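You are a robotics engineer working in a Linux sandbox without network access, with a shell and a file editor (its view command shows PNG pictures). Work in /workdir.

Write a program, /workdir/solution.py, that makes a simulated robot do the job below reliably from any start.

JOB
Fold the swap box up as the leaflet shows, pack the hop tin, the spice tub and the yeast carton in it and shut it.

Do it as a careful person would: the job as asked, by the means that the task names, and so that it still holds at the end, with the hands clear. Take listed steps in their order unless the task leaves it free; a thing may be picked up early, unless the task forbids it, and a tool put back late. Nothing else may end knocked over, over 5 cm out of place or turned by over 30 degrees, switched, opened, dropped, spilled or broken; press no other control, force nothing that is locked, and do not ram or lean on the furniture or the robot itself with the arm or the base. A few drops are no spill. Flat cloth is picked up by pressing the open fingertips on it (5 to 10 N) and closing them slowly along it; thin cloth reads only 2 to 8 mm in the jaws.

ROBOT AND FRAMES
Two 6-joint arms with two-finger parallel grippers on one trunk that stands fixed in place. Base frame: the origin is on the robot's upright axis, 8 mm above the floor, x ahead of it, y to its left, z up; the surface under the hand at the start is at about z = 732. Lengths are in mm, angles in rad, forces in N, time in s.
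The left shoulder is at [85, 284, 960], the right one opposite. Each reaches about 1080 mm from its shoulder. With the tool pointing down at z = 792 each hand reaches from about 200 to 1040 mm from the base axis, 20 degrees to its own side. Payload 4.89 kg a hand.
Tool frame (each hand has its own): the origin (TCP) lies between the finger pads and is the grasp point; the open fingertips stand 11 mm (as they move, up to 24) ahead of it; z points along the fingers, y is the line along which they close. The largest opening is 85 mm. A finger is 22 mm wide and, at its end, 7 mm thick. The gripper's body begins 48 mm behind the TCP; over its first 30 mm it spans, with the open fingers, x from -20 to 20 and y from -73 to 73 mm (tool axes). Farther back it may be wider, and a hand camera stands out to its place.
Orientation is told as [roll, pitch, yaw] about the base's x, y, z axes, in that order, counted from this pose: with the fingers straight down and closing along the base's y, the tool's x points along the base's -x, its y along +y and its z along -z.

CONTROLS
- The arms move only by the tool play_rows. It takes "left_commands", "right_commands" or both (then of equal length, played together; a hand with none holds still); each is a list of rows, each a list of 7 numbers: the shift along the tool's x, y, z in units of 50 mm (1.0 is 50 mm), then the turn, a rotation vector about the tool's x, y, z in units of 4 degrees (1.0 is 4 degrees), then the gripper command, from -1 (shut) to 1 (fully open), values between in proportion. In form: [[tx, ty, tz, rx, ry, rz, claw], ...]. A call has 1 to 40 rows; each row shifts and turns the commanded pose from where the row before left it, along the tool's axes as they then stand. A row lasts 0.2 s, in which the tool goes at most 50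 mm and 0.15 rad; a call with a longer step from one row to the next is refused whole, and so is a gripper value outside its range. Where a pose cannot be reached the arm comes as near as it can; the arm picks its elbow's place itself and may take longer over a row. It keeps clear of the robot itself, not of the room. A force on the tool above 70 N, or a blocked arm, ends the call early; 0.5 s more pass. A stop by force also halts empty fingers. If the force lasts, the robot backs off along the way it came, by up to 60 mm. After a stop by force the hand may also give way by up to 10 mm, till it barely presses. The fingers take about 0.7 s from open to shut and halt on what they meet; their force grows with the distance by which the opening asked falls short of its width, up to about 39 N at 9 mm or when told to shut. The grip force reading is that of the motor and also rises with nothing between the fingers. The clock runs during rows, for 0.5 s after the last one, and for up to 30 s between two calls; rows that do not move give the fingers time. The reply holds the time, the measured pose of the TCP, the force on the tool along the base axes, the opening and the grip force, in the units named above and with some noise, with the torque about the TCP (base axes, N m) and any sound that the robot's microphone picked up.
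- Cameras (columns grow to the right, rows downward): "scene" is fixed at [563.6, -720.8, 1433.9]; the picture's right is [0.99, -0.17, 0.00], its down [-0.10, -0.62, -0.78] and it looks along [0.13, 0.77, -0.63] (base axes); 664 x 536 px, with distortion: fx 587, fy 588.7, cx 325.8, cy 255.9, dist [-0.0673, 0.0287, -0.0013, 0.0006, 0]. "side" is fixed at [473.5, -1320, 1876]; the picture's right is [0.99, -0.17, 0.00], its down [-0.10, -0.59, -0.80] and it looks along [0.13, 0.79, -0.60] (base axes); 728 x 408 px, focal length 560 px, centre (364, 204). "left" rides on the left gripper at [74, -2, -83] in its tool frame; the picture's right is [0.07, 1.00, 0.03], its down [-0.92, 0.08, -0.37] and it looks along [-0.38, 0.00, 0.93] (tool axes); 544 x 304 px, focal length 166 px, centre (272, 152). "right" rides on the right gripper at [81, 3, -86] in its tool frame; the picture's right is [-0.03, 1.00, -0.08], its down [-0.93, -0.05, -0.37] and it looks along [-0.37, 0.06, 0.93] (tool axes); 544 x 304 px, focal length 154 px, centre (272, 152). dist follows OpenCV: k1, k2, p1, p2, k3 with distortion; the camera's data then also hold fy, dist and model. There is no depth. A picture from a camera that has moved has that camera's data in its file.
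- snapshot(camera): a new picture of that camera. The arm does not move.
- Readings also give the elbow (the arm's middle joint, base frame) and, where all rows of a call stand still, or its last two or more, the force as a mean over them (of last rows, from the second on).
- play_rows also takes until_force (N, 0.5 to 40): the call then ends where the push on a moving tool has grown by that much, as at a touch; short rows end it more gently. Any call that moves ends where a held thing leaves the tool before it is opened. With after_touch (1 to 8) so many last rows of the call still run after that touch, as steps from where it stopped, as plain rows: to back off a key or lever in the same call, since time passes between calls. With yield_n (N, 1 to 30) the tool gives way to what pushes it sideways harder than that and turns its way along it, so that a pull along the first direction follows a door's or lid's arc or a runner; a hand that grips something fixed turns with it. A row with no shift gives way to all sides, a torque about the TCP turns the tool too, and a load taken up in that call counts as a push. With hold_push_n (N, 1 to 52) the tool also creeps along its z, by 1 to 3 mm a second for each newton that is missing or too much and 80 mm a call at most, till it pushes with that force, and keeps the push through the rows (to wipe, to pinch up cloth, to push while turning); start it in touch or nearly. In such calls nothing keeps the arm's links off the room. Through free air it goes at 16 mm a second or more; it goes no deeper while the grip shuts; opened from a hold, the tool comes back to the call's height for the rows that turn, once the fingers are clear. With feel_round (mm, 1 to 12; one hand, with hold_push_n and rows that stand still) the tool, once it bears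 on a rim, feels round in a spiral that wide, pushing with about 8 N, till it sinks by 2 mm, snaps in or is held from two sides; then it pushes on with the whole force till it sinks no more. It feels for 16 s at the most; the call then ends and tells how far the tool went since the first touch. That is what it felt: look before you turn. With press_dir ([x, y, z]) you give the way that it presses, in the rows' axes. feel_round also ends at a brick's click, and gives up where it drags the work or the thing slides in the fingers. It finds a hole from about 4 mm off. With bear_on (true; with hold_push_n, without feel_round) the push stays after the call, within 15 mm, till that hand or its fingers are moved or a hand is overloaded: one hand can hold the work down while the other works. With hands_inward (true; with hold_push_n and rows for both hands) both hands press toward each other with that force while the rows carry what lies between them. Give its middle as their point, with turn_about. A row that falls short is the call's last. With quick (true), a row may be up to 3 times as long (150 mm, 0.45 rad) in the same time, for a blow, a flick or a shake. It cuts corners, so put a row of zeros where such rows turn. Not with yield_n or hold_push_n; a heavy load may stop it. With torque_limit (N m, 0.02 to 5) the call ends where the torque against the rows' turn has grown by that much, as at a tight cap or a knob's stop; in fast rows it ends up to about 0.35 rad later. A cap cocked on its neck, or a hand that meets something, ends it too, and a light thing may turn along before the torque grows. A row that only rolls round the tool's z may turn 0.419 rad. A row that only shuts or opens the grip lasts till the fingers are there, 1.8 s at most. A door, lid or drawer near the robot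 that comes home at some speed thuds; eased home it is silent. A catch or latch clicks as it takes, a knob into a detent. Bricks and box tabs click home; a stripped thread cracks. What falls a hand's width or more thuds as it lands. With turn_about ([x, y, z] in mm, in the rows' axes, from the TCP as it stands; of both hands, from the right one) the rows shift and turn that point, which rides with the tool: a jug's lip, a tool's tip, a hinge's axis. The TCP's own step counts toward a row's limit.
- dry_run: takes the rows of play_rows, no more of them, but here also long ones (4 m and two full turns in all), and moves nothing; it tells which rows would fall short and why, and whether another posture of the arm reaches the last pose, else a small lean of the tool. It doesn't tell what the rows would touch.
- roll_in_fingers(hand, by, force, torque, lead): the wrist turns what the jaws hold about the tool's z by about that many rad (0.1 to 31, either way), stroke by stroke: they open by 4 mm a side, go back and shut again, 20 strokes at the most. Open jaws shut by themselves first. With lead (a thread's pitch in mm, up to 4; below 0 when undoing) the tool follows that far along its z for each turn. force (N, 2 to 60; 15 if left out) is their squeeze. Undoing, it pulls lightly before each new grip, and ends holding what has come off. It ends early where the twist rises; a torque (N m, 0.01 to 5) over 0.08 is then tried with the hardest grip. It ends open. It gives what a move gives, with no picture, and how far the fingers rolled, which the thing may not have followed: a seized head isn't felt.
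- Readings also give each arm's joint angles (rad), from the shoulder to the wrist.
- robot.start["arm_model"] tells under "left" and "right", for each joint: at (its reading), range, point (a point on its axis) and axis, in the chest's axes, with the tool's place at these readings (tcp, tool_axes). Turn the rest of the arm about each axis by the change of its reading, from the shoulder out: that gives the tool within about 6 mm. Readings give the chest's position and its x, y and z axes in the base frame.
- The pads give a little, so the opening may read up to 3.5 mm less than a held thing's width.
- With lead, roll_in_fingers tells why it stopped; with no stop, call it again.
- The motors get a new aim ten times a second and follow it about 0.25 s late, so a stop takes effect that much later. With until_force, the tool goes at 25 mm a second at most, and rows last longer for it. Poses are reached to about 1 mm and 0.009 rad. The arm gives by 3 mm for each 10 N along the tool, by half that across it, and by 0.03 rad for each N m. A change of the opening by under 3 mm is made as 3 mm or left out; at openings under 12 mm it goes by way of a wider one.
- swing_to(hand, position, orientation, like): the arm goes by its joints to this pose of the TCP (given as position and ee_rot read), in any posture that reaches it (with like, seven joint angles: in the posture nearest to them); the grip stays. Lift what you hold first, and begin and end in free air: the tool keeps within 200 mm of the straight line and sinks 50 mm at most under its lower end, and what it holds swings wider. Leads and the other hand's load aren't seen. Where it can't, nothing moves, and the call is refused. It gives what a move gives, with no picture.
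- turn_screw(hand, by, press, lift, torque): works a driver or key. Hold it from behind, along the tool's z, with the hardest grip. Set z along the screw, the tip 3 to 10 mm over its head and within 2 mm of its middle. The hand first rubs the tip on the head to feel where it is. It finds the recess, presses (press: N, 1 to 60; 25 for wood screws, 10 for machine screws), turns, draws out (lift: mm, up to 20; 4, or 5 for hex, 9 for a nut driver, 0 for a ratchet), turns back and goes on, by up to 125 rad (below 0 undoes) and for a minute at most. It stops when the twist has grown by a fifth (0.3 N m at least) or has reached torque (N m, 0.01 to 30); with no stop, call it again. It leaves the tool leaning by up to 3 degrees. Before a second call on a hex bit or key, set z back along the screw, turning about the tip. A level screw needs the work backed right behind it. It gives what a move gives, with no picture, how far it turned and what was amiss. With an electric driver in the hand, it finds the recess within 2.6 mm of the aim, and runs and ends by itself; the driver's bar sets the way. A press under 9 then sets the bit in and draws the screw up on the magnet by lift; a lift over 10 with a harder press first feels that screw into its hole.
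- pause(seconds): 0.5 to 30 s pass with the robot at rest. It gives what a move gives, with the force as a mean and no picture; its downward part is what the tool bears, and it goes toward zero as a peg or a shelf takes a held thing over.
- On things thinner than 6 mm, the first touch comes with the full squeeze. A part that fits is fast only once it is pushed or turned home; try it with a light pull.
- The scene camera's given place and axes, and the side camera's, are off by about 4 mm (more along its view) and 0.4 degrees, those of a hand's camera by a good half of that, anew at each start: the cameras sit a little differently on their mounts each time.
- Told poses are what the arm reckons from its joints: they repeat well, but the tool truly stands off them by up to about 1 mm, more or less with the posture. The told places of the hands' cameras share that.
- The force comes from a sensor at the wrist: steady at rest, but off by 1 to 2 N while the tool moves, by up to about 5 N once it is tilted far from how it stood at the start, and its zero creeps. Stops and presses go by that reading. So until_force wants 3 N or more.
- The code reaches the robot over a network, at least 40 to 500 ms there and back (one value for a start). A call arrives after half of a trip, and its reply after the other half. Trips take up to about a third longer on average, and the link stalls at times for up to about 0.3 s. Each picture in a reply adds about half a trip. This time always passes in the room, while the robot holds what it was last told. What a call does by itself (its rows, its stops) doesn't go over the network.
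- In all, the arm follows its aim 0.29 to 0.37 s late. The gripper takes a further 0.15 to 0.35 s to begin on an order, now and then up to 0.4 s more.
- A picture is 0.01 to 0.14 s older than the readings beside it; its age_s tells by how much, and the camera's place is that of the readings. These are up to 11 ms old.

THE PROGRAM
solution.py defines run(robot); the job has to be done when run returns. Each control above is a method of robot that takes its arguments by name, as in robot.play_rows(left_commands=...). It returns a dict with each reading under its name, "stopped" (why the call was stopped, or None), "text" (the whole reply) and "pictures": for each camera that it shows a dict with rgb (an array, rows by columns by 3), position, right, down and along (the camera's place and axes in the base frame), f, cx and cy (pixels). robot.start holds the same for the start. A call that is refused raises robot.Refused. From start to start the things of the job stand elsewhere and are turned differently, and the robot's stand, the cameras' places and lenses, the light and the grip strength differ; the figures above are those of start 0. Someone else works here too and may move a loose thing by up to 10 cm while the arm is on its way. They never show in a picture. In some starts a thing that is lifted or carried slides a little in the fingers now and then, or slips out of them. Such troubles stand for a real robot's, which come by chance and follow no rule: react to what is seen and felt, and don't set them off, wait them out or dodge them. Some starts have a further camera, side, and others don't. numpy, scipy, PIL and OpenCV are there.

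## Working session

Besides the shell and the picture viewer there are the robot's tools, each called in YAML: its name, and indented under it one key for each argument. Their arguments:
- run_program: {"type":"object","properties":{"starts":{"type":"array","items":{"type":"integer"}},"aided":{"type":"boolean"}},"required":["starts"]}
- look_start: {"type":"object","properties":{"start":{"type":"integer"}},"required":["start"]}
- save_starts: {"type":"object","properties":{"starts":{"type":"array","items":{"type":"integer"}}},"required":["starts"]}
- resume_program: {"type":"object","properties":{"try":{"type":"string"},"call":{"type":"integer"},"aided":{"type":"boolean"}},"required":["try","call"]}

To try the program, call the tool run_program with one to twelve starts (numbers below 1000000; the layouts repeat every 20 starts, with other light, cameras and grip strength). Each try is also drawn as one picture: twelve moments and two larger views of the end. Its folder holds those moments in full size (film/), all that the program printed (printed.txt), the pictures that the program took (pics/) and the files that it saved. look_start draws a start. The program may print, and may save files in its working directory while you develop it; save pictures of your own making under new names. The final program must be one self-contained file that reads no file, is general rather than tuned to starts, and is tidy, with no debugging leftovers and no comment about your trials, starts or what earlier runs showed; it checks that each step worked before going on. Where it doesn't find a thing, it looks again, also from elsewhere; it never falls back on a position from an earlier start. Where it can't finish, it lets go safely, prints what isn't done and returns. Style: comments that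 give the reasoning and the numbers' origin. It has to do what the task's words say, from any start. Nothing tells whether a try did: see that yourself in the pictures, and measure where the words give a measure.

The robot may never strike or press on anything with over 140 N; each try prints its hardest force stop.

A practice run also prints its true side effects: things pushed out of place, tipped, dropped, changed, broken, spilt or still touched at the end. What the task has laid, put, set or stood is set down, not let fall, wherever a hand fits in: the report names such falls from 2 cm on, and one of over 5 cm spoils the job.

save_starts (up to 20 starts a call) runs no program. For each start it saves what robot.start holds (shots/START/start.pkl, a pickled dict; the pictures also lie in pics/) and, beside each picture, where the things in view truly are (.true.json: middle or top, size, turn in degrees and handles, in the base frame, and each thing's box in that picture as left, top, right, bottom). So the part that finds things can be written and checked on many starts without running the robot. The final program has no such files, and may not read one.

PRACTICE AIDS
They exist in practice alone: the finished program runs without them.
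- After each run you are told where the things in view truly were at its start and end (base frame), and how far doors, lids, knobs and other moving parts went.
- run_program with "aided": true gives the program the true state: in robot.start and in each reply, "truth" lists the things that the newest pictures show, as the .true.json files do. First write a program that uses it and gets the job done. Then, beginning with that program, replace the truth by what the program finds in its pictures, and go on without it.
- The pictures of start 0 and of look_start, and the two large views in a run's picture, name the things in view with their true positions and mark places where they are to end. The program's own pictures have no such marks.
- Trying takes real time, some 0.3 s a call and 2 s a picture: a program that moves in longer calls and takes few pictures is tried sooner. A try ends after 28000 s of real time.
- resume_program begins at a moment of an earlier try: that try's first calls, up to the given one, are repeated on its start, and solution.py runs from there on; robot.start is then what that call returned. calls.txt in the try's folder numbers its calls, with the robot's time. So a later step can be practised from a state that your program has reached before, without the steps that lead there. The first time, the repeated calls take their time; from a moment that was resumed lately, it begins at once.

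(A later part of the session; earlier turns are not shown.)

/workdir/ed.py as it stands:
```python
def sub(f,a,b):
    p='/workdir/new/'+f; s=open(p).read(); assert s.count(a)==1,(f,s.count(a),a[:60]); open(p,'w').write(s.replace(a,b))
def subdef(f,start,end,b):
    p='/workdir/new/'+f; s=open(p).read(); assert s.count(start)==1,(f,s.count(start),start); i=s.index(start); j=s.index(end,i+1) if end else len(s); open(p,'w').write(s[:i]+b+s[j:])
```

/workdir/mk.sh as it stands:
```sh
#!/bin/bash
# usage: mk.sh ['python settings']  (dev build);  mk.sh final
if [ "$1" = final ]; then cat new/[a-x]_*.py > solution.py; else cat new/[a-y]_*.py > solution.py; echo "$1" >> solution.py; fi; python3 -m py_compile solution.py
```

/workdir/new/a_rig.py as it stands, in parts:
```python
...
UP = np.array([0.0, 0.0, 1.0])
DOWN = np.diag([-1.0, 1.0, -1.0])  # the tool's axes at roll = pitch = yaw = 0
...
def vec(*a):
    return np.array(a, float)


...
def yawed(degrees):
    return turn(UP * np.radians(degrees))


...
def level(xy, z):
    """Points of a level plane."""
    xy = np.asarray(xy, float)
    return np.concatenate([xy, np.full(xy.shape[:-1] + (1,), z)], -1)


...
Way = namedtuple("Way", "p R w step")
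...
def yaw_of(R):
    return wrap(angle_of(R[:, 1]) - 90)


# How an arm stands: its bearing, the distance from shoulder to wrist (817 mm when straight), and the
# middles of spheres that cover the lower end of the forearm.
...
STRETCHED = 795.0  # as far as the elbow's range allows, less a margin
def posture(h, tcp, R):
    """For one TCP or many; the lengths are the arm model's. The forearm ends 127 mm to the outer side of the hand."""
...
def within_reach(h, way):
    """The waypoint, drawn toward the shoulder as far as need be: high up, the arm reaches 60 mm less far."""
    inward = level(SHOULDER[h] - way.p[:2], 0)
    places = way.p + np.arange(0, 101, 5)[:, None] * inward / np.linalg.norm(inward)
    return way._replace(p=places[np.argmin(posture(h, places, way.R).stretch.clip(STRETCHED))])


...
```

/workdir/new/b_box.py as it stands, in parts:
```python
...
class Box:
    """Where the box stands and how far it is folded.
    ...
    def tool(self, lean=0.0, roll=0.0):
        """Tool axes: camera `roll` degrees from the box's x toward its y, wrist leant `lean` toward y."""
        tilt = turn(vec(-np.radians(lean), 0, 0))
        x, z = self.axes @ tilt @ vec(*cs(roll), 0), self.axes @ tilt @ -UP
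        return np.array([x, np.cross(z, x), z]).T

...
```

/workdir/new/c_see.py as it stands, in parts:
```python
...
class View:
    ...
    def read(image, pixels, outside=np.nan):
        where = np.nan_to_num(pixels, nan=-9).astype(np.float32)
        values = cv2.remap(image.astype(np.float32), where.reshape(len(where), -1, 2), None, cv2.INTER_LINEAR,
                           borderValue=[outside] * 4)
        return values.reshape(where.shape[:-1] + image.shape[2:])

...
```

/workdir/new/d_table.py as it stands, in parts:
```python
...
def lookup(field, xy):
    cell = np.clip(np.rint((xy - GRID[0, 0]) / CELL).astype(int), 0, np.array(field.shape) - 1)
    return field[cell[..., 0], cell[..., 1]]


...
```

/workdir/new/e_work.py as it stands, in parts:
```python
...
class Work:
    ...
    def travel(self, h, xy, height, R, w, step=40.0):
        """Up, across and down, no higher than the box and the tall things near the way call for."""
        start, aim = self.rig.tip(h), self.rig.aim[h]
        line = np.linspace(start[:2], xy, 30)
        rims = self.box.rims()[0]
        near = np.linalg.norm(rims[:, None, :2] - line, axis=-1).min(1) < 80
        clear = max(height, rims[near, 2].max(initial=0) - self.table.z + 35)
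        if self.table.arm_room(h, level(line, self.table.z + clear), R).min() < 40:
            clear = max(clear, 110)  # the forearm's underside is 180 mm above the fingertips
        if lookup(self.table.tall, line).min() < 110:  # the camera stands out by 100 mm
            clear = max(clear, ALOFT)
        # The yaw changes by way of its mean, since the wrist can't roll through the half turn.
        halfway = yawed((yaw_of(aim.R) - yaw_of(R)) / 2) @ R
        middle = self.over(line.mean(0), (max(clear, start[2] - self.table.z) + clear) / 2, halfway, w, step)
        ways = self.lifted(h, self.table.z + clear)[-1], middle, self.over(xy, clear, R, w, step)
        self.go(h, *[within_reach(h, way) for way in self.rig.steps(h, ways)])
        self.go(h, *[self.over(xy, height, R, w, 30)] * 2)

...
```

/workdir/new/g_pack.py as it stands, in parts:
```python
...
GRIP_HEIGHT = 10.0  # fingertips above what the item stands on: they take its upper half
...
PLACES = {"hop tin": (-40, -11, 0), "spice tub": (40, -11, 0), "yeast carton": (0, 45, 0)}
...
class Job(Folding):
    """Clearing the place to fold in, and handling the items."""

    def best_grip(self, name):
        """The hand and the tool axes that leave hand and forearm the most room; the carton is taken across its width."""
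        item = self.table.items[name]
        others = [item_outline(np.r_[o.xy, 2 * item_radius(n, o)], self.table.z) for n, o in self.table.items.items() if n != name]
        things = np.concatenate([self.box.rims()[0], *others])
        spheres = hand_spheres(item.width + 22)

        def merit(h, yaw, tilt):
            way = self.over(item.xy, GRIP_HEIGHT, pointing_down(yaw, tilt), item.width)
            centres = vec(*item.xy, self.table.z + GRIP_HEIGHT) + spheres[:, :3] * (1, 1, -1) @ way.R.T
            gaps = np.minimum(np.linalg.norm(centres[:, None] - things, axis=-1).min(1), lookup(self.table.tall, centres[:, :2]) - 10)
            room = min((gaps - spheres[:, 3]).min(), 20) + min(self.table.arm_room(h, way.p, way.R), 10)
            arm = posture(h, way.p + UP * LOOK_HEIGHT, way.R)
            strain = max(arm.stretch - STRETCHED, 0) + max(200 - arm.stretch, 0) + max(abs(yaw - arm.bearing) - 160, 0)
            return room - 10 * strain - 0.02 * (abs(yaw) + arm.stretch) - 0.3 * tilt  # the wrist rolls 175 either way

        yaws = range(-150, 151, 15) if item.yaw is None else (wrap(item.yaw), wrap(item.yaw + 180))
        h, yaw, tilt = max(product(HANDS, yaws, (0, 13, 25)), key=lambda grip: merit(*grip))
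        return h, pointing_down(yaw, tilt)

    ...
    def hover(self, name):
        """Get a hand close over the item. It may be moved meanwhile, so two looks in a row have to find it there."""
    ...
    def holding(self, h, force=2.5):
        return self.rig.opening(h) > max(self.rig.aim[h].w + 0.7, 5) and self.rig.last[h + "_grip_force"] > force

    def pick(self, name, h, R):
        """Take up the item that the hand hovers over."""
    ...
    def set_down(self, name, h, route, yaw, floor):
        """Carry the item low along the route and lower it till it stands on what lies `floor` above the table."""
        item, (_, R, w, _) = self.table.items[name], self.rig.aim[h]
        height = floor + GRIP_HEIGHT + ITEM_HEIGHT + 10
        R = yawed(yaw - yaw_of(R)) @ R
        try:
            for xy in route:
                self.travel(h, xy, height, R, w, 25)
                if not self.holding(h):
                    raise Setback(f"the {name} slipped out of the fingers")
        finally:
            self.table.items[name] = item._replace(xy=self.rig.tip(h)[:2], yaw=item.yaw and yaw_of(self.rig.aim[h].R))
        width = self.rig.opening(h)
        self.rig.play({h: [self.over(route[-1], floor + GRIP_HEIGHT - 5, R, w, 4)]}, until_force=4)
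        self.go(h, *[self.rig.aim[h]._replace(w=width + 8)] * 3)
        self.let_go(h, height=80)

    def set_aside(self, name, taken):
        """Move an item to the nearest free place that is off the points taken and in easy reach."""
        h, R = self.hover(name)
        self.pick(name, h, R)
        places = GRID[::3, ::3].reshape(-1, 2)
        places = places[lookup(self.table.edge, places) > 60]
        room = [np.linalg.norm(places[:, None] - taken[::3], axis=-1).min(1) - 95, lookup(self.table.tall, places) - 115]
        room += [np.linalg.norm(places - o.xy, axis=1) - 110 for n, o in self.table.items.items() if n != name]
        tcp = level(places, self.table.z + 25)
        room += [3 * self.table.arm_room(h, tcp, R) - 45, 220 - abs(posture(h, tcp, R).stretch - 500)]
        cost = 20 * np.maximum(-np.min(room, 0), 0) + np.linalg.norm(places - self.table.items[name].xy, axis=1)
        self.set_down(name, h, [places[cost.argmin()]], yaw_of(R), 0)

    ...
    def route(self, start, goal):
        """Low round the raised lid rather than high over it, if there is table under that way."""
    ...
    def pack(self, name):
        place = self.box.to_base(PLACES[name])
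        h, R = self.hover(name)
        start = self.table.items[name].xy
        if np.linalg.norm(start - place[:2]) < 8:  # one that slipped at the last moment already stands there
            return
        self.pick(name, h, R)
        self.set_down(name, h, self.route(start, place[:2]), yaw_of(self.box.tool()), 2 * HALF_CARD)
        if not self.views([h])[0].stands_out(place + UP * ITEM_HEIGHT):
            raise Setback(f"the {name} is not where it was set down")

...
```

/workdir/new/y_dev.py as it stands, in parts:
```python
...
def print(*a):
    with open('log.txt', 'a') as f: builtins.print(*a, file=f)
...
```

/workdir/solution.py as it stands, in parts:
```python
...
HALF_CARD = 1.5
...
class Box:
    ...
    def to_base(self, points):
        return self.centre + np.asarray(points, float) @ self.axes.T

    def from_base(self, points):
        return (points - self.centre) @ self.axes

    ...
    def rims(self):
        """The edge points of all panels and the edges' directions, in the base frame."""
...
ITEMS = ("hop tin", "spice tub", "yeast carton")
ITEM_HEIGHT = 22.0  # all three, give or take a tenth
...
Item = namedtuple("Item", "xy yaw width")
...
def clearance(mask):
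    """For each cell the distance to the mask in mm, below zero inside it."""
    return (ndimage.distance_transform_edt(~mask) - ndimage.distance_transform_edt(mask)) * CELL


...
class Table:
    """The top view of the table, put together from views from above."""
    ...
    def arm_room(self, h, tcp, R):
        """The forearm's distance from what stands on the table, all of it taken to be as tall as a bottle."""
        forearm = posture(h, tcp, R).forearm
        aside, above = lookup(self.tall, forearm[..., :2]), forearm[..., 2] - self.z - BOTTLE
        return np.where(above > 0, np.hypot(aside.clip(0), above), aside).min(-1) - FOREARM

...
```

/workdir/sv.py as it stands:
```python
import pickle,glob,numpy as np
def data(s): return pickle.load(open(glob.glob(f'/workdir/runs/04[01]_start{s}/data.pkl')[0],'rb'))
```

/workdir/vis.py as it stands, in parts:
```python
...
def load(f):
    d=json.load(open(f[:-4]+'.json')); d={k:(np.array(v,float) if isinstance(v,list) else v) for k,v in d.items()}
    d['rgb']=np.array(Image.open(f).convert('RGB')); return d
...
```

View /workdir/runs/054_start207/film.png

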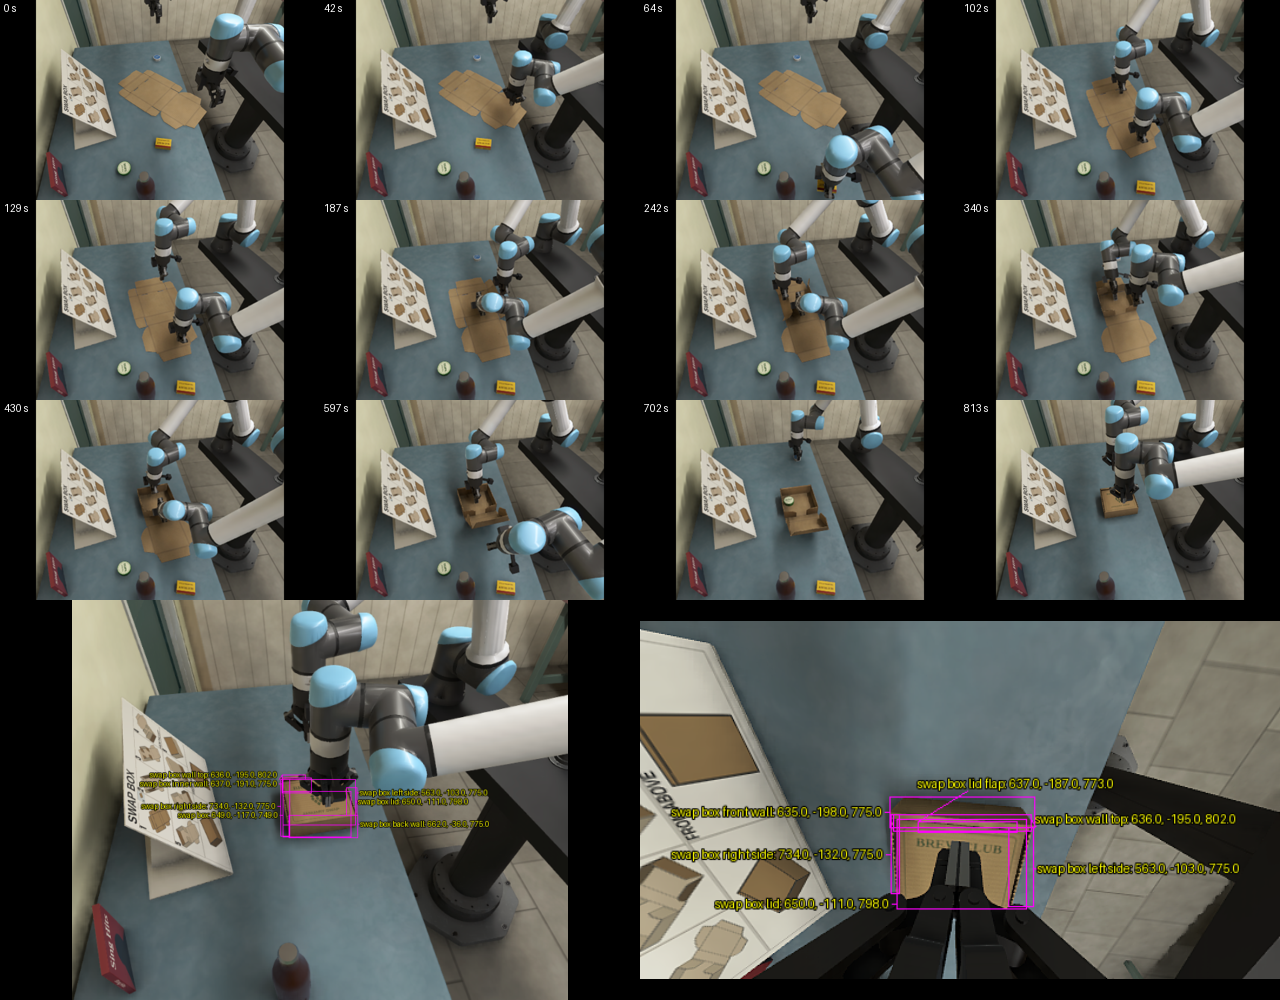

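View /workdir/tmp/a.png

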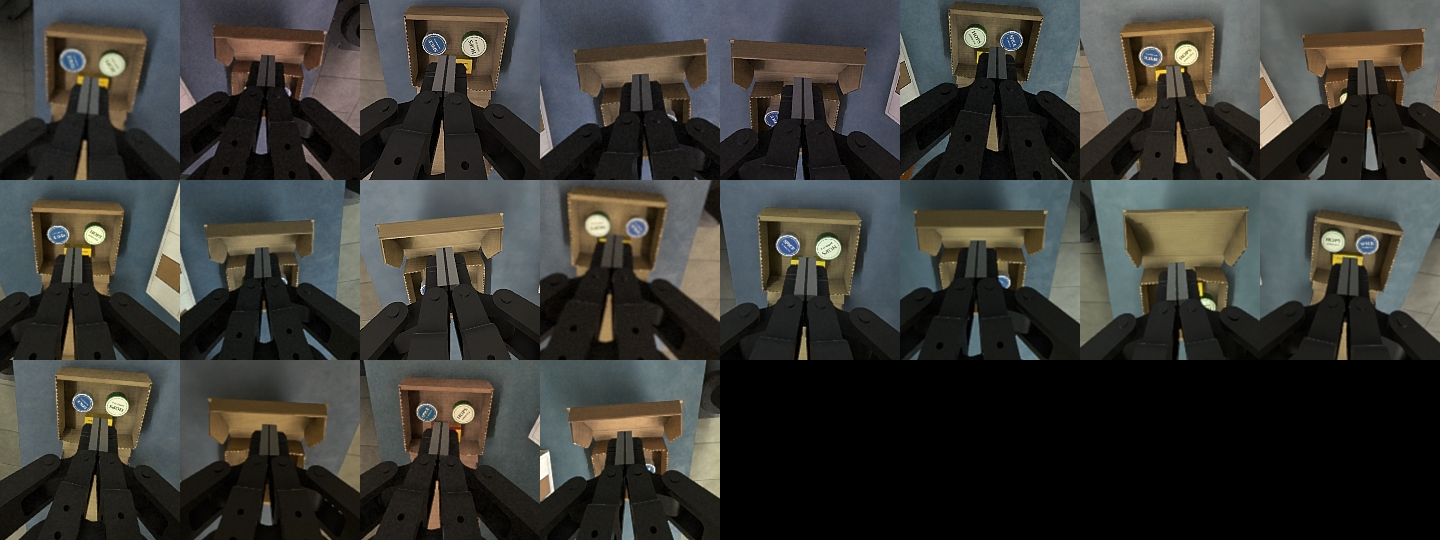

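```bash
cd /workdir && cat > t/t20.py <<'E'
exec(open('t/lib.py').read())
import json
d='runs/054_start207/pics/'
J=lambda n: json.load(open(d+n+'.json'))
def ax(j):
    j=j.get('camera',j); return np.array([j['right'],j['down'],j['along']]).T,np.array(j['position'])
print(list(J('289_left').keys()))
A0,p0=ax(J('000_left')); M=DOWN.T@A0
for n in ('289_left','291_left','307_left','309_left','320_left'):
    A,p=ax(J(n)); R=A@M.T; tcp=p-R@vec(74,-2,-83); print(n,tcp,yaw_of(R).round(),np.degrees(np.arccos(min(1,-R[2,2]))).round(),posture('left',tcp,R)[:2])
    if n=='291_left': R1,t1=R,tcp
goal=vec(690,-135,1040); R2=yawed(171-yaw_of(R1))@R1
B=Box((649,-117,749),-9); print(yaw_of(B.tool())); R2=yawed(yaw_of(B.tool())-yaw_of(R1))@R1
t1[2]=1040
for t in np.linspace(0,1,11):
    R=yawed(t*(yaw_of(R2)-yaw_of(R1)))@R1; w=Way(t1+(goal-t1)*t,R,55,30); v=within_reach('left',w)
    print(w.p,yaw_of(R).round(),posture('left',w.p,R).stretch.round(),v.p-w.p)
E
python3 t/t20.py
```

```text
['position', 'right', 'down', 'along', 'f', 'cx', 'cy', 'age_s']
289_left [915.8 164.1 823.3] -150.0 25.0 (np.float64(-12.445557881563388), np.float64(721.6820459030623))
291_left [915.8 164.1 823.3] -150.0 25.0 (np.float64(-12.445557881563388), np.float64(721.6820459030623))
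307_left [657.8   5.1 819.7] 15.0 1.0 (np.float64(-24.068517827580266), np.float64(622.9464804648738))
309_left [657.8   5.1 819.6] 15.0 1.0 (np.float64(-24.068106728906134), np.float64(622.9390539284975))
320_left [ 687.5 -135.7  847. ] -5.0 1.0 (np.float64(-32.303404261401354), np.float64(738.77550431157))
-9.0
[ 915.8  164.1 1040. ] -150.0 768.0 [0. 0. 0.]
[ 893.2  134.2 1040. ] -136.0 781.0 [0. 0. 0.]
[ 870.6  104.3 1040. ] -122.0 800.0 [-9.3  3.6  0. ]
[ 848.1   74.3 1040. ] -108.0 823.0 [-32.1  14.1   0. ]
[ 825.5   44.4 1040. ] -94.0 848.0 [-53.9  26.4   0. ]
[ 802.9   14.5 1040. ] -80.0 871.0 [-74.6  40.7   0. ]
[ 780.3  -15.4 1040. ] -66.0 889.0 [-85.6  51.7   0. ]
[ 757.7  -45.3 1040. ] -51.0 901.0 [-83.2  55.5   0. ]
[ 735.2  -75.2 1040. ] -37.0 906.0 [-80.6  59.1   0. ]
[ 712.6 -105.1 1040. ] -23.0 904.0 [-77.9  62.7   0. ]
[ 690. -135. 1040.] -9.0 894.0 [-75.   66.1   0. ]
```

```bash
cd /workdir && cat > /tmp/e.py <<'E'
exec(open('/workdir/ed.py').read())
sub('a_rig.py','''# How an arm stands:''','''def with_yaw(R, yaw):
    return yawed(yaw - yaw_of(R)) @ R


# How an arm stands:''')
sub('e_work.py','halfway = yawed((yaw_of(aim.R) - yaw_of(R)) / 2) @ R','halfway = with_yaw(R, (yaw_of(aim.R) + yaw_of(R)) / 2)')
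sub('g_pack.py','''    def best_grip(self, name):
''','''    def reaches_box(self, name, h, R):
        """Whether a hand gets over the item's place with this grip. A tilt that helps far out is a hindrance there."""
        R = with_yaw(R, yaw_of(self.box.tool()))
        return posture(h, self.box.to_base(PLACES[name]) + UP * 100, R).stretch < STRETCHED

    def best_grip(self, name):
''')
sub('g_pack.py','''            strain = max(arm.stretch - STRETCHED, 0) + max(200 - arm.stretch, 0) + max(abs(yaw - arm.bearing) - 160, 0)
            return room - 10 * strain - 0.02 * (abs(yaw) + arm.stretch) - 0.3 * tilt  # the wrist rolls 175 either way
''','''            strain = max(arm.stretch - STRETCHED, 0) + max(200 - arm.stretch, 0)
            strain += max(abs(yaw - arm.bearing) - 160, 0)  # the wrist rolls 175 degrees either way
            return room + 15 * self.reaches_box(name, h, way.R) - 10 * strain - 0.02 * (abs(yaw) + arm.stretch) - 0.3 * tilt
''')
sub('g_pack.py','''        item, (_, R, w, _) = self.table.items[name], self.rig.aim[h]
        height = floor + GRIP_HEIGHT + ITEM_HEIGHT + 10
        R = yawed(yaw - yaw_of(R)) @ R
''','''        item, (_, grip, w, _) = self.table.items[name], self.rig.aim[h]
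        height, R = floor + GRIP_HEIGHT + ITEM_HEIGHT + 10, with_yaw(grip, yaw)
''')
sub('g_pack.py','''        finally:
''','''        except Setback:
            if self.holding(h):  # it is let go where it stood, not on a wall or the lid
                self.travel(h, item.xy, height, grip, w, 25)
            raise
        finally:
''')
sub('g_pack.py','''        room += [3 * self.table.arm_room(h, tcp, R) - 45, 220 - abs(posture(h, tcp, R).stretch - 500)]
''','''        for axes in (R, DOWN):  # as it is held now, and as it is best taken up again
            room += [3 * self.table.arm_room(h, tcp, axes) - 45, 220 - abs(posture(h, tcp, axes).stretch - 500)]
''')
sub('g_pack.py','''        start = self.table.items[name].xy
        if np.linalg.norm(start - place[:2]) < 8:  # one that slipped at the last moment already stands there
            return
        self.pick(name, h, R)
        self.set_down(name, h, self.route(start, place[:2]), yaw_of(self.box.tool()), 2 * HALF_CARD)
''','''        if np.linalg.norm(self.table.items[name].xy - place[:2]) < 8:  # it slipped out right over its place
            return
        if not self.reaches_box(name, h, R):
            self.set_aside(name, self.box.rims()[0][:, :2])
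            h, R = self.hover(name)
        self.pick(name, h, R)
        self.set_down(name, h, self.route(self.table.items[name].xy, place[:2]), yaw_of(self.box.tool()), 2 * HALF_CARD)
''')
E
python3 /tmp/e.py; cat > t/t21.py <<'E'
exec(open('t/lib.py').read())
for d in sorted(glob.glob('runs/04[6-9]_*')+glob.glob('runs/050_*')):
    try: S=[x for x in map(eval,open(d+'/states.txt')) if x[0]==12][0][2]
    except Exception: continue
    j=Job.__new__(Job); j.box=Box(*S['box']); j.table=t=Table.__new__(Table); z,top,tall=pickle.load(open(d+'/table.pkl','rb'))
    t.z,t.edge,t.tall=z,clearance(~top),clearance(tall); t.items={n:Item(vec(*i[0]),*i[1:]) for n,i in S['items'].items()}
    out=[]
    for n in ITEMS:
        h,R=j.best_grip(n); tilt=np.degrees(np.arccos(min(1,-R[2,2]))); ok=j.reaches_box(n,h,R)
        if tilt>1 or not ok:
            out+=[n,t.items[n].xy.round(),h,round(yaw_of(R)),round(tilt),bool(ok)]
        if not ok:
            j.hover=j.best_grip; j.pick=lambda *a:0
            def sd(name,h,route,*a): t.items[name]=t.items[name]._replace(xy=route[0])
            j.set_down=sd; j.set_aside(n,j.box.rims()[0][:,:2]); h,R=j.best_grip(n); out+=['->',t.items[n].xy,j.box.from_base(level(t.items[n].xy,z))[:2],h,round(yaw_of(R)),bool(j.reaches_box(n,h,R))]
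    if out: print(d[5:],*out)
E
python3 t/t21.py; ./mk.sh final; awk 'length>130' solution.py
```

```text
048_start66 yeast carton [832. 387.] left -58 13 True
048_start87 hop tin [908. 170.] left -150 25 False -> [775. 430.] [-68.3 568.3] left 0 True
049_start63 yeast carton [634. 406.] left 164 25 True
049_start70 hop tin [ 546. -568.] right 105 13 True
049_start74 hop tin [ 685. -365.] right 0 13 True
050_start106 yeast carton [833. 388.] left -58 13 True
050_start107 hop tin [908. 167.] left -150 25 False -> [715. 205.] [-30.6 338.8] left 0 True
050_start117 yeast carton [322. 393.] left -30 13 True
        others = [item_outline(np.r_[o.xy, 2 * item_radius(n, o)], self.table.z) for n, o in self.table.items.items() if n != name]
            gaps = np.minimum(np.linalg.norm(centres[:, None] - things, axis=-1).min(1), lookup(self.table.tall, centres[:, :2]) - 10)
```

```bash
cd /workdir && cat > /tmp/e.py <<'E'
exec(open('/workdir/ed.py').read())
sub('g_pack.py','''self.table.z) for n, o in self.table.items.items() if n != name]
        things''','''self.table.z)
                  for n, o in self.table.items.items() if n != name]
        things''')
sub('g_pack.py','''axis=-1).min(1), lookup(self.table.tall, centres[:, :2]) - 10)''','''axis=-1).min(1),
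                              lookup(self.table.tall, centres[:, :2]) - 10)''')
E
python3 /tmp/e.py; ./mk.sh final
```

```text
(no output)
```

run_program:
  starts: [227,210,211,212,213,214,215,216,217,218,219]

```text
start 227: the program ran to its end; ended at 888 s after 414 calls; force stops 0; side effects: hb hop tin was dropped, not set down; hop tin was let fall 18 cm into its place; picture: runs/055_start227/film.png
truly, at the start (base frame, mm): swap box middle [654.0, -229.0, 749.0], turned 31.0 degrees; hop tin middle [907.0, 169.0, 758.0], turned 85.0 degrees; swap box inside top [653.0, -227.0, 750.0], turned 31.0 degrees; spice tub middle [516.0, -501.0, 757.0], turned -171.0 degrees; yeast carton middle [712.0, 118.0, 757.0], turned -27.0 degrees; swap box right lid wing middle [630.0, 8.0, 749.0], turned to 0.0 degrees (shut 90.0, open 0.0); swap box lid flap middle [493.0, 36.0, 749.0], turned to 0.0 degrees (shut 90.0, open 0.0); swap box lid middle [544.0, -48.0, 749.0], turned to -0.0 degrees (shut 90.0, open 0.0); swap box right back ear middle [694.0, -78.0, 749.0], turned to 0.0 degrees (shut 90.0, open 0.0); swap box left side middle [557.0, -288.0, 749.0], turned to 0.0 degrees (shut 90.0, open 0.0); swap box back wall middle [597.0, -136.0, 749.0], turned to -0.0 degrees (shut 90.0, open 0.0); winter ale bottle middle [851.0, 299.0, 863.0], turned -22.0 degrees; swap box left back ear middle [501.0, -196.0, 749.0], turned to 0.0 degrees (shut 90.0, open 0.0); swap box left front ear middle [613.0, -379.0, 749.0], turned to -0.0 degrees (shut 90.0, open 0.0); swap box left lid wing middle [455.0, -99.0, 749.0], turned to 0.0 degrees (shut 90.0, open 0.0); swap box right side middle [750.0, -170.0, 749.0], turned to -0.0 degrees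 (shut 90.0, open 0.0)
truly, at the end (base frame, mm): swap box middle [676.0, -137.0, 749.0], turned -3.0 degrees; hop tin middle [714.0, -149.0, 761.0], turned 56.0 degrees; swap box inside top [676.0, -136.0, 750.0], turned -3.0 degrees; spice tub middle [635.0, -146.0, 760.0], turned -167.0 degrees; yeast carton middle [680.0, -89.0, 760.0], turned -3.0 degrees; swap box wall top middle [672.0, -216.0, 802.0], turned to 94.1 degrees (shut 90.0, open 0.0); swap box front wall middle [672.0, -219.0, 775.0], turned to 89.5 degrees (shut 90.0, open 0.0); swap box back wall middle [680.0, -55.0, 775.0], turned to 87.8 degrees (shut 90.0, open 0.0); swap box inner wall middle [672.0, -212.0, 775.0], turned to 85.2 degrees (shut 90.0, open 0.0); swap box lid flap middle [673.0, -207.0, 773.0], turned to 85.0 degrees (shut 90.0, open 0.0); swap box left front ear middle [615.0, -213.0, 775.0], turned to 89.6 degrees (shut 90.0, open 0.0); swap box right front ear middle [729.0, -218.0, 775.0], turned to 89.6 degrees (shut 90.0, open 0.0); swap box left back ear middle [622.0, -56.0, 775.0], turned to 89.5 degrees (shut 90.0, open 0.0); swap box right back ear middle [736.0, -61.0, 775.0], turned to 89.5 degrees (shut 90.0, open 0.0); swap box lid middle [676.0, -130.0, 798.0], turned to 94.7 degrees (shut 90.0, open 0.0); swap box left lid wing middle [596.0, -129.0, 778.0], turned to 94.8 degrees (shut 90.0, open 0.0)
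truly, parts that move: swap box right lid wing turns from 90 (shut) to 0 (open) degrees: 0 at the start, 0 to 161.1 on the way, 94.8 at the end; swap box lid flap turns from 90 (shut) to 0 (open) degrees: 0 at the start, 0 to 98.8 on the way, 85 at the end; swap box lid turns from 90 (shut) to 0 (open) degrees: -0 at the start, -0 to 94.7 on the way, 94.7 at the end; swap box right back ear turns from 90 (shut) to 0 (open) degrees: 0 at the start, -39.6 to 146.7 on the way, 89.5 at the end; swap box left side turns from 90 (shut) to 0 (open) degrees: 0 at the start, 0 to 154.2 on the way, 89.9 at the end; swap box back wall turns from 90 (shut) to 0 (open) degrees: -0 at the start, -0.1 to 90.5 on the way, 87.8 at the end; swap box left back ear turns from 90 (shut) to 0 (open) degrees: 0 at the start, -56.6 to 146.5 on the way, 89.5 at the end; swap box left front ear turns from 90 (shut) to 0 (open) degrees: -0 at the start, -56.6 to 148.5 on the way, 89.6 at the end
pack the hop tin: the hop tin slipped out of the fingers
pack the hop tin: the hop tin slipped out of the fingers
pack the spice tub: the spice tub slipped out of the fingers
The box is folded, packed and shut.

start 210: the program ran to its end; ended at 709 s after 300 calls; force stops 0; side effects: none; picture: runs/055_start210/film.png
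truly, at the start (base frame, mm): swap box middle [617.0, -134.0, 739.0], turned 20.0 degrees; hop tin middle [547.0, -568.0, 748.0], turned -177.0 degrees; swap box inside top [616.0, -133.0, 740.0], turned 20.0 degrees; spice tub middle [817.0, 6.0, 748.0], turned 47.0 degrees; yeast carton middle [624.0, 315.0, 747.0], turned 138.0 degrees; swap box lid middle [543.0, 64.0, 739.0], turned to 0.0 degrees (shut 90.0, open 0.0); swap box lid flap middle [509.0, 156.0, 739.0], turned to 0.0 degrees (shut 90.0, open 0.0); swap box right lid wing middle [638.0, 103.0, 739.0], turned to 0.0 degrees (shut 90.0, open 0.0); swap box left front ear middle [548.0, -274.0, 739.0], turned to -0.0 degrees (shut 90.0, open 0.0); swap box inner wall middle [675.0, -291.0, 739.0], turned to -0.0 degrees (shut 90.0, open 0.0); swap box left lid wing middle [446.0, 31.0, 739.0], turned to 0.0 degrees (shut 90.0, open 0.0); swap box wall top middle [665.0, -264.0, 739.0], turned to -0.0 degrees (shut 90.0, open 0.0); swap box back wall middle [579.0, -33.0, 739.0], turned to -0.0 degrees (shut 90.0, open 0.0); swap box front wall middle [654.0, -236.0, 739.0], turned to -0.0 degrees (shut 90.0, open 0.0); swap box right back ear middle [685.0, 6.0, 739.0], turned to 0.0 degrees (shut 90.0, open 0.0); swap box left back ear middle [473.0, -73.0, 739.0], turned to 0.0 degrees (shut 90.0, open 0.0)
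truly, at the end (base frame, mm): swap box middle [579.0, -148.0, 739.0], turned -2.0 degrees; hop tin middle [617.0, -159.0, 751.0], turned 76.0 degrees; swap box inside top [579.0, -146.0, 740.0], turned -2.0 degrees; spice tub middle [540.0, -156.0, 751.0], turned -165.0 degrees; yeast carton middle [582.0, -101.0, 750.0], turned 178.0 degrees; swap box wall top middle [576.0, -226.0, 791.0], turned to 94.6 degrees (shut 90.0, open 0.0); swap box front wall middle [576.0, -230.0, 765.0], turned to 89.5 degrees (shut 90.0, open 0.0); swap box back wall middle [581.0, -65.0, 765.0], turned to 87.8 degrees (shut 90.0, open 0.0); swap box inner wall middle [576.0, -223.0, 765.0], turned to 84.6 degrees (shut 90.0, open 0.0); swap box lid flap middle [576.0, -218.0, 763.0], turned to 85.0 degrees (shut 90.0, open 0.0); swap box left front ear middle [519.0, -224.0, 765.0], turned to 89.6 degrees (shut 90.0, open 0.0); swap box right front ear middle [633.0, -228.0, 765.0], turned to 89.6 degrees (shut 90.0, open 0.0); swap box left back ear middle [524.0, -68.0, 765.0], turned to 89.5 degrees (shut 90.0, open 0.0); swap box right back ear middle [638.0, -71.0, 765.0], turned to 89.5 degrees (shut 90.0, open 0.0); swap box lid middle [579.0, -141.0, 788.0], turned to 94.7 degrees (shut 90.0, open 0.0); swap box left lid wing middle [498.0, -141.0, 768.0], turned to 94.6 degrees (shut 90.0, open 0.0)
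truly, parts that move: swap box lid turns from 90 (shut) to 0 (open) degrees: 0 at the start, 0 to 94.7 on the way, 94.7 at the end; swap box lid flap turns from 90 (shut) to 0 (open) degrees: 0 at the start, 0 to 99.4 on the way, 85 at the end; swap box right lid wing turns from 90 (shut) to 0 (open) degrees: 0 at the start, 0 to 161 on the way, 95 at the end; swap box left front ear turns from 90 (shut) to 0 (open) degrees: -0 at the start, -54.6 to 147.5 on the way, 89.6 at the end; swap box inner wall turns from 90 (shut) to 0 (open) degrees: -0 at the start, -1.4 to 112 on the way, 84.6 at the end; swap box left lid wing turns from 90 (shut) to 0 (open) degrees: 0 at the start, 0 to 160.7 on the way, 94.6 at the end; swap box wall top turns from 90 (shut) to 0 (open) degrees: -0 at the start, -0 to 98 on the way, 94.6 at the end; swap box back wall turns from 90 (shut) to 0 (open) degrees: -0 at the start, -0.1 to 90.5 on the way, 87.8 at the end
The box is folded, packed and shut.

start 211: the program ran to its end; ended at 665 s after 296 calls; force stops 0; side effects: none; picture: runs/055_start211/film.png
truly, at the start (base frame, mm): swap box middle [492.0, -45.0, 743.0], turned -27.0 degrees; hop tin middle [490.0, 403.0, 752.0], turned 154.0 degrees; swap box inside top [493.0, -43.0, 744.0], turned -27.0 degrees; spice tub middle [647.0, 404.0, 752.0], turned -117.0 degrees; yeast carton middle [528.0, -300.0, 752.0], turned 151.0 degrees; winter ale bottle middle [723.0, 606.0, 857.0], turned -133.0 degrees; swap box right front ear middle [545.0, -192.0, 743.0], turned to -0.0 degrees (shut 90.0, open 0.0); swap box right side middle [593.0, -96.0, 743.0], turned to -0.0 degrees (shut 90.0, open 0.0); swap box front wall middle [444.0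, -142.0, 743.0], turned to -0.0 degrees (shut 90.0, open 0.0); swap box right back ear middle [642.0, 0.0, 743.0], turned to 0.0 degrees (shut 90.0, open 0.0); swap box wall top middle [430.0, -168.0, 743.0], turned to -0.0 degrees (shut 90.0, open 0.0); swap box inner wall middle [417.0, -195.0, 743.0], turned to 0.0 degrees (shut 90.0, open 0.0); swap box lid flap middle [632.0, 231.0, 743.0], turned to 0.0 degrees (shut 90.0, open 0.0); swap box back wall middle [541.0, 52.0, 743.0], turned to -0.0 degrees (shut 90.0, open 0.0); swap box right lid wing middle [681.0, 100.0, 743.0], turned to 0.0 degrees (shut 90.0, open 0.0); swap box left front ear middle [343.0, -90.0, 743.0], turned to -0.0 degrees (shut 90.0, open 0.0)
truly, at the end (base frame, mm): swap box middle [561.0, -7.0, 743.0], turned -13.0 degrees; hop tin middle [600.0, -25.0, 755.0], turned 141.0 degrees; swap box inside top [561.0, -5.0, 744.0], turned -13.0 degrees; spice tub middle [520.0, -6.0, 755.0], turned -130.0 degrees; yeast carton middle [572.0, 39.0, 755.0], turned 167.0 degrees; swap box wall top middle [543.0, -84.0, 795.0], turned to 94.8 degrees (shut 90.0, open 0.0); swap box front wall middle [543.0, -87.0, 769.0], turned to 89.5 degrees (shut 90.0, open 0.0); swap box back wall middle [580.0, 73.0, 769.0], turned to 87.8 degrees (shut 90.0, open 0.0); swap box inner wall middle [544.0, -80.0, 769.0], turned to 84.4 degrees (shut 90.0, open 0.0); swap box lid flap middle [545.0, -75.0, 767.0], turned to 85.0 degrees (shut 90.0, open 0.0); swap box left front ear middle [488.0, -71.0, 769.0], turned to 89.6 degrees (shut 90.0, open 0.0); swap box right front ear middle [599.0, -96.0, 769.0], turned to 89.6 degrees (shut 90.0, open 0.0); swap box right back ear middle [635.0, 56.0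, 769.0], turned to 89.5 degrees (shut 90.0, open 0.0); swap box left back ear middle [523.0, 82.0, 769.0], turned to 89.5 degrees (shut 90.0, open 0.0); swap box lid middle [563.0, 0.0, 792.0], turned to 94.7 degrees (shut 90.0, open 0.0); swap box right lid wing middle [640.0, -21.0, 772.0], turned to 95.1 degrees (shut 90.0, open 0.0)
truly, parts that move: swap box right front ear turns from 90 (shut) to 0 (open) degrees: -0 at the start, -39.9 to 143.3 on the way, 89.6 at the end; swap box right side turns from 90 (shut) to 0 (open) degrees: -0 at the start, -0 to 149.7 on the way, 89.9 at the end; swap box front wall turns from 90 (shut) to 0 (open) degrees: -0 at the start, -0 to 90.6 on the way, 89.5 at the end; swap box right back ear turns from 90 (shut) to 0 (open) degrees: 0 at the start, -39.8 to 146.7 on the way, 89.5 at the end; swap box wall top turns from 90 (shut) to 0 (open) degrees: -0 at the start, -0 to 98.1 on the way, 94.8 at the end; swap box inner wall turns from 90 (shut) to 0 (open) degrees: 0 at the start, -1.5 to 111.4 on the way, 84.4 at the end; swap box lid flap turns from 90 (shut) to 0 (open) degrees: 0 at the start, 0 to 100.4 on the way, 85 at the end; swap box back wall turns from 90 (shut) to 0 (open) degrees: -0 at the start, -0.1 to 90.5 on the way, 87.8 at the end
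The box is folded, packed and shut.

start 212: the program ran to its end; ended at 747 s after 304 calls; force stops 0; side effects: none; picture: runs/055_start212/film.png
truly, at the start (base frame, mm): swap box middle [578.0, 233.0, 750.0], turned -175.0 degrees; hop tin middle [808.0, -82.0, 759.0], turned -108.0 degrees; swap box inside top [578.0, 232.0, 751.0], turned -175.0 degrees; spice tub middle [370.0, 530.0, 760.0], turned 89.0 degrees; yeast carton middle [422.0, 438.0, 758.0], turned 106.0 degrees; swap box right lid wing middle [496.0, 10.0, 750.0], turned to 0.0 degrees (shut 90.0, open 0.0); swap box right back ear middle [475.0, 116.0, 750.0], turned to 0.0 degrees (shut 90.0, open 0.0); swap box lid middle [597.0, 23.0, 750.0], turned to 0.0 degrees (shut 90.0, open 0.0); swap box back wall middle [588.0, 125.0, 750.0], turned to -0.0 degrees (shut 90.0, open 0.0); swap box lid flap middle [607.0, -75.0, 750.0], turned to 0.0 degrees (shut 90.0, open 0.0); swap box right side middle [465.0, 223.0, 750.0], turned to -0.0 degrees (shut 90.0, open 0.0); swap box inner wall middle [562.0, 400.0, 750.0], turned to -0.0 degrees (shut 90.0, open 0.0); swap box wall top middle [565.0, 371.0, 750.0], turned to -0.0 degrees (shut 90.0, open 0.0); swap box left lid wing middle [700.0, 29.0, 750.0], turned to 0.0 degrees (shut 90.0, open 0.0); swap box front wall middle [568.0, 341.0, 750.0], turned to -0.0 degrees (shut 90.0, open 0.0); swap box right front ear middle [455.0, 330.0, 750.0], turned to -0.0 degrees (shut 90.0, open 0.0)
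truly, at the end (base frame, mm): swap box middle [624.0, 122.0, 750.0], turned -168.0 degrees; hop tin middle [661.0, 141.0, 762.0], turned -96.0 degrees; swap box inside top [624.0, 120.0, 751.0], turned -168.0 degrees; spice tub middle [581.0, 125.0, 763.0], turned 115.0 degrees; yeast carton middle [633.0, 77.0, 761.0], turned -168.0 degrees; swap box wall top middle [608.0, 199.0, 803.0], turned to 93.7 degrees (shut 90.0, open 0.0); swap box front wall middle [607.0, 202.0, 776.0], turned to 89.5 degrees (shut 90.0, open 0.0); swap box back wall middle [640.0, 41.0, 776.0], turned to 87.8 degrees (shut 90.0, open 0.0); swap box inner wall middle [609.0, 195.0, 776.0], turned to 85.5 degrees (shut 90.0, open 0.0); swap box lid flap middle [610.0, 191.0, 774.0], turned to 85.1 degrees (shut 90.0, open 0.0); swap box right front ear middle [552.0, 187.0, 776.0], turned to 89.6 degrees (shut 90.0, open 0.0); swap box left front ear middle [664.0, 210.0, 776.0], turned to 89.6 degrees (shut 90.0, open 0.0); swap box left back ear middle [696.0, 57.0, 776.0], turned to 89.5 degrees (shut 90.0, open 0.0); swap box right back ear middle [584.0, 34.0, 776.0], turned to 89.5 degrees (shut 90.0, open 0.0); swap box lid middle [625.0, 115.0, 799.0], turned to 94.7 degrees (shut 90.0, open 0.0); swap box right lid wing middle [546.0, 101.0, 779.0], turned to 95.1 degrees (shut 90.0, open 0.0)
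truly, parts that move: swap box right lid wing turns from 90 (shut) to 0 (open) degrees: 0 at the start, 0 to 161.8 on the way, 95.1 at the end; swap box right back ear turns from 90 (shut) to 0 (open) degrees: 0 at the start, -56.7 to 148.6 on the way, 89.5 at the end; swap box lid turns from 90 (shut) to 0 (open) degrees: 0 at the start, 0 to 94.7 on the way, 94.7 at the end; swap box back wall turns from 90 (shut) to 0 (open) degrees: -0 at the start, -0.1 to 90.5 on the way, 87.8 at the end; swap box lid flap turns from 90 (shut) to 0 (open) degrees: 0 at the start, 0 to 99.1 on the way, 85.1 at the end; swap box right side turns from 90 (shut) to 0 (open) degrees: -0 at the start, -0 to 154.2 on the way, 90 at the end; swap box inner wall turns from 90 (shut) to 0 (open) degrees: -0 at the start, -0.1 to 111.3 on the way, 85.5 at the end; swap box wall top turns from 90 (shut) to 0 (open) degrees: -0 at the start, -0 to 98 on the way, 93.7 at the end
The box is folded, packed and shut.

start 213: the program ran to its end; ended at 737 s after 327 calls; force stops 0; side effects: none; picture: runs/055_start213/film.png
truly, at the start (base frame, mm): swap box middle [591.0, 248.0, 739.0], turned -172.0 degrees; hop tin middle [370.0, 385.0, 748.0], turned 153.0 degrees; swap box inside top [591.0, 246.0, 741.0], turned -172.0 degrees; spice tub middle [658.0, -179.0, 749.0], turned -128.0 degrees; yeast carton middle [311.0, 591.0, 747.0], turned 19.0 degrees; swap box right lid wing middle [518.0, 22.0, 739.0], turned to 0.0 degrees (shut 90.0, open 0.0); swap box right back ear middle [493.0, 126.0, 739.0], turned to 0.0 degrees (shut 90.0, open 0.0); swap box lid middle [619.0, 39.0, 739.0], turned to 0.0 degrees (shut 90.0, open 0.0); swap box back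 wall middle [605.0, 141.0, 739.0], turned to -0.0 degrees (shut 90.0, open 0.0); swap box right side middle [479.0, 233.0, 739.0], turned to -0.0 degrees (shut 90.0, open 0.0); swap box right front ear middle [464.0, 339.0, 739.0], turned to -0.0 degrees (shut 90.0, open 0.0); swap box inner wall middle [568.0, 414.0, 739.0], turned to -0.0 degrees (shut 90.0, open 0.0); swap box lid flap middle [633.0, -59.0, 739.0], turned to 0.0 degrees (shut 90.0, open 0.0); swap box wall top middle [572.0, 385.0, 739.0], turned to -0.0 degrees (shut 90.0, open 0.0); swap box front wall middle [576.0, 355.0, 739.0], turned to -0.0 degrees (shut 90.0, open 0.0); swap box left lid wing middle [721.0, 49.0, 739.0], turned to 0.0 degrees (shut 90.0, open 0.0)
truly, at the end (base frame, mm): swap box middle [559.0, 227.0, 739.0], turned -166.0 degrees; hop tin middle [596.0, 245.0, 751.0], turned 166.0 degrees; swap box inside top [560.0, 226.0, 741.0], turned -166.0 degrees; spice tub middle [517.0, 226.0, 752.0], turned -96.0 degrees; yeast carton middle [571.0, 182.0, 750.0], turned 14.0 degrees; swap box wall top middle [540.0, 303.0, 792.0], turned to 94.8 degrees (shut 90.0, open 0.0); swap box front wall middle [540.0, 307.0, 766.0], turned to 89.5 degrees (shut 90.0, open 0.0); swap box back wall middle [579.0, 147.0, 766.0], turned to 87.8 degrees (shut 90.0, open 0.0); swap box inner wall middle [541.0, 300.0, 765.0], turned to 84.5 degrees (shut 90.0, open 0.0); swap box lid flap middle [542.0, 295.0, 763.0], turned to 85.0 degrees (shut 90.0, open 0.0); swap box left front ear middle [596.0, 317.0, 766.0], turned to 89.6 degrees (shut 90.0, open 0.0); swap box right front ear middle [485.0, 290.0, 766.0], turned to 89.6 degrees (shut 90.0, open 0.0); swap box left back ear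 middle [633.0, 165.0, 766.0], turned to 89.5 degrees (shut 90.0, open 0.0); swap box right back ear middle [522.0, 137.0, 766.0], turned to 89.5 degrees (shut 90.0, open 0.0); swap box lid middle [561.0, 220.0, 789.0], turned to 94.7 degrees (shut 90.0, open 0.0); swap box right lid wing middle [482.0, 204.0, 768.0], turned to 94.1 degrees (shut 90.0, open 0.0)
truly, parts that move: swap box right lid wing turns from 90 (shut) to 0 (open) degrees: 0 at the start, 0 to 160.3 on the way, 94.1 at the end; swap box right back ear turns from 90 (shut) to 0 (open) degrees: 0 at the start, -57.2 to 148.5 on the way, 89.5 at the end; swap box lid turns from 90 (shut) to 0 (open) degrees: 0 at the start, 0 to 94.7 on the way, 94.7 at the end; swap box back wall turns from 90 (shut) to 0 (open) degrees: -0 at the start, -0.1 to 90.5 on the way, 87.8 at the end; swap box right side turns from 90 (shut) to 0 (open) degrees: -0 at the start, -0 to 154.4 on the way, 90 at the end; swap box right front ear turns from 90 (shut) to 0 (open) degrees: -0 at the start, -57.2 to 148 on the way, 89.6 at the end; swap box inner wall turns from 90 (shut) to 0 (open) degrees: -0 at the start, -0.3 to 111.1 on the way, 84.5 at the end; swap box lid flap turns from 90 (shut) to 0 (open) degrees: 0 at the start, 0 to 95.7 on the way, 85 at the end
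pack the spice tub: the spice tub slipped out of the fingers
The box is folded, packed and shut.

start 214: the program ran to its end; ended at 719 s after 279 calls; force stops 0; side effects: none; picture: runs/055_start214/film.png
truly, at the start (base frame, mm): swap box middle [807.0, 32.0, 750.0], turned 161.0 degrees; hop tin middle [686.0, -365.0, 759.0], turned -156.0 degrees; swap box inside top [806.0, 30.0, 751.0], turned 161.0 degrees; spice tub middle [725.0, 265.0, 759.0], turned 43.0 degrees; yeast carton middle [884.0, 394.0, 759.0], turned 170.0 degrees; swap box right lid wing middle [640.0, -137.0, 750.0], turned to 0.0 degrees (shut 90.0, open 0.0); swap box right back ear middle [665.0, -33.0, 750.0], turned to 0.0 degrees (shut 90.0, open 0.0); swap box lid middle [738.0, -168.0, 750.0], turned to 0.0 degrees (shut 90.0, open 0.0); swap box lid flap middle [705.0, -261.0, 750.0], turned to 0.0 degrees (shut 90.0, open 0.0); swap box back wall middle [771.0, -70.0, 750.0], turned to -0.0 degrees (shut 90.0, open 0.0); swap box right side middle [700.0, 69.0, 750.0], turned to -0.0 degrees (shut 90.0, open 0.0); swap box left lid wing middle [833.0, -204.0, 750.0], turned to 0.0 degrees (shut 90.0, open 0.0); swap box left back ear middle [878.0, -107.0, 750.0], turned to 0.0 degrees (shut 90.0, open 0.0); swap box right front ear middle [735.0, 170.0, 750.0], turned to -0.0 degrees (shut 90.0, open 0.0); swap box left side middle [914.0, -5.0, 750.0], turned to -0.0 degrees (shut 90.0, open 0.0); swap box front wall middle [842.0, 134.0, 750.0], turned to -0.0 degrees (shut 90.0, open 0.0)
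truly, at the end (base frame, mm): swap box middle [669.0, -7.0, 750.0], turned 157.0 degrees; hop tin middle [709.0, -14.0, 762.0], turned -179.0 degrees; swap box inside top [668.0, -8.0, 751.0], turned 157.0 degrees; spice tub middle [636.0, 18.0, 762.0], turned 20.0 degrees; yeast carton middle [651.0, -50.0, 762.0], turned 157.0 degrees; swap box wall top middle [700.0, 65.0, 802.0], turned to 94.8 degrees (shut 90.0, open 0.0); swap box back wall middle [636.0, -83.0, 776.0], turned to 87.8 degrees (shut 90.0, open 0.0); swap box front wall middle [701.0, 68.0, 776.0], turned to 89.5 degrees (shut 90.0, open 0.0); swap box inner wall middle [698.0, 62.0, 776.0], turned to 84.4 degrees (shut 90.0, open 0.0); swap box lid flap middle [697.0, 58.0, 774.0], turned to 85.0 degrees (shut 90.0, open 0.0); swap box right back ear middle [585.0, -56.0, 776.0], turned to 89.5 degrees (shut 90.0, open 0.0); swap box left back ear middle [690.0, -102.0, 776.0], turned to 89.5 degrees (shut 90.0, open 0.0); swap box right front ear middle [647.0, 88.0, 776.0], turned to 89.6 degrees (shut 90.0, open 0.0); swap box left front ear middle [752.0, 43.0, 776.0], turned to 89.6 degrees (shut 90.0, open 0.0); swap box lid middle [666.0, -13.0, 799.0], turned to 94.7 degrees (shut 90.0, open 0.0); swap box right lid wing middle [593.0, 21.0, 779.0], turned to 95.2 degrees (shut 90.0, open 0.0)
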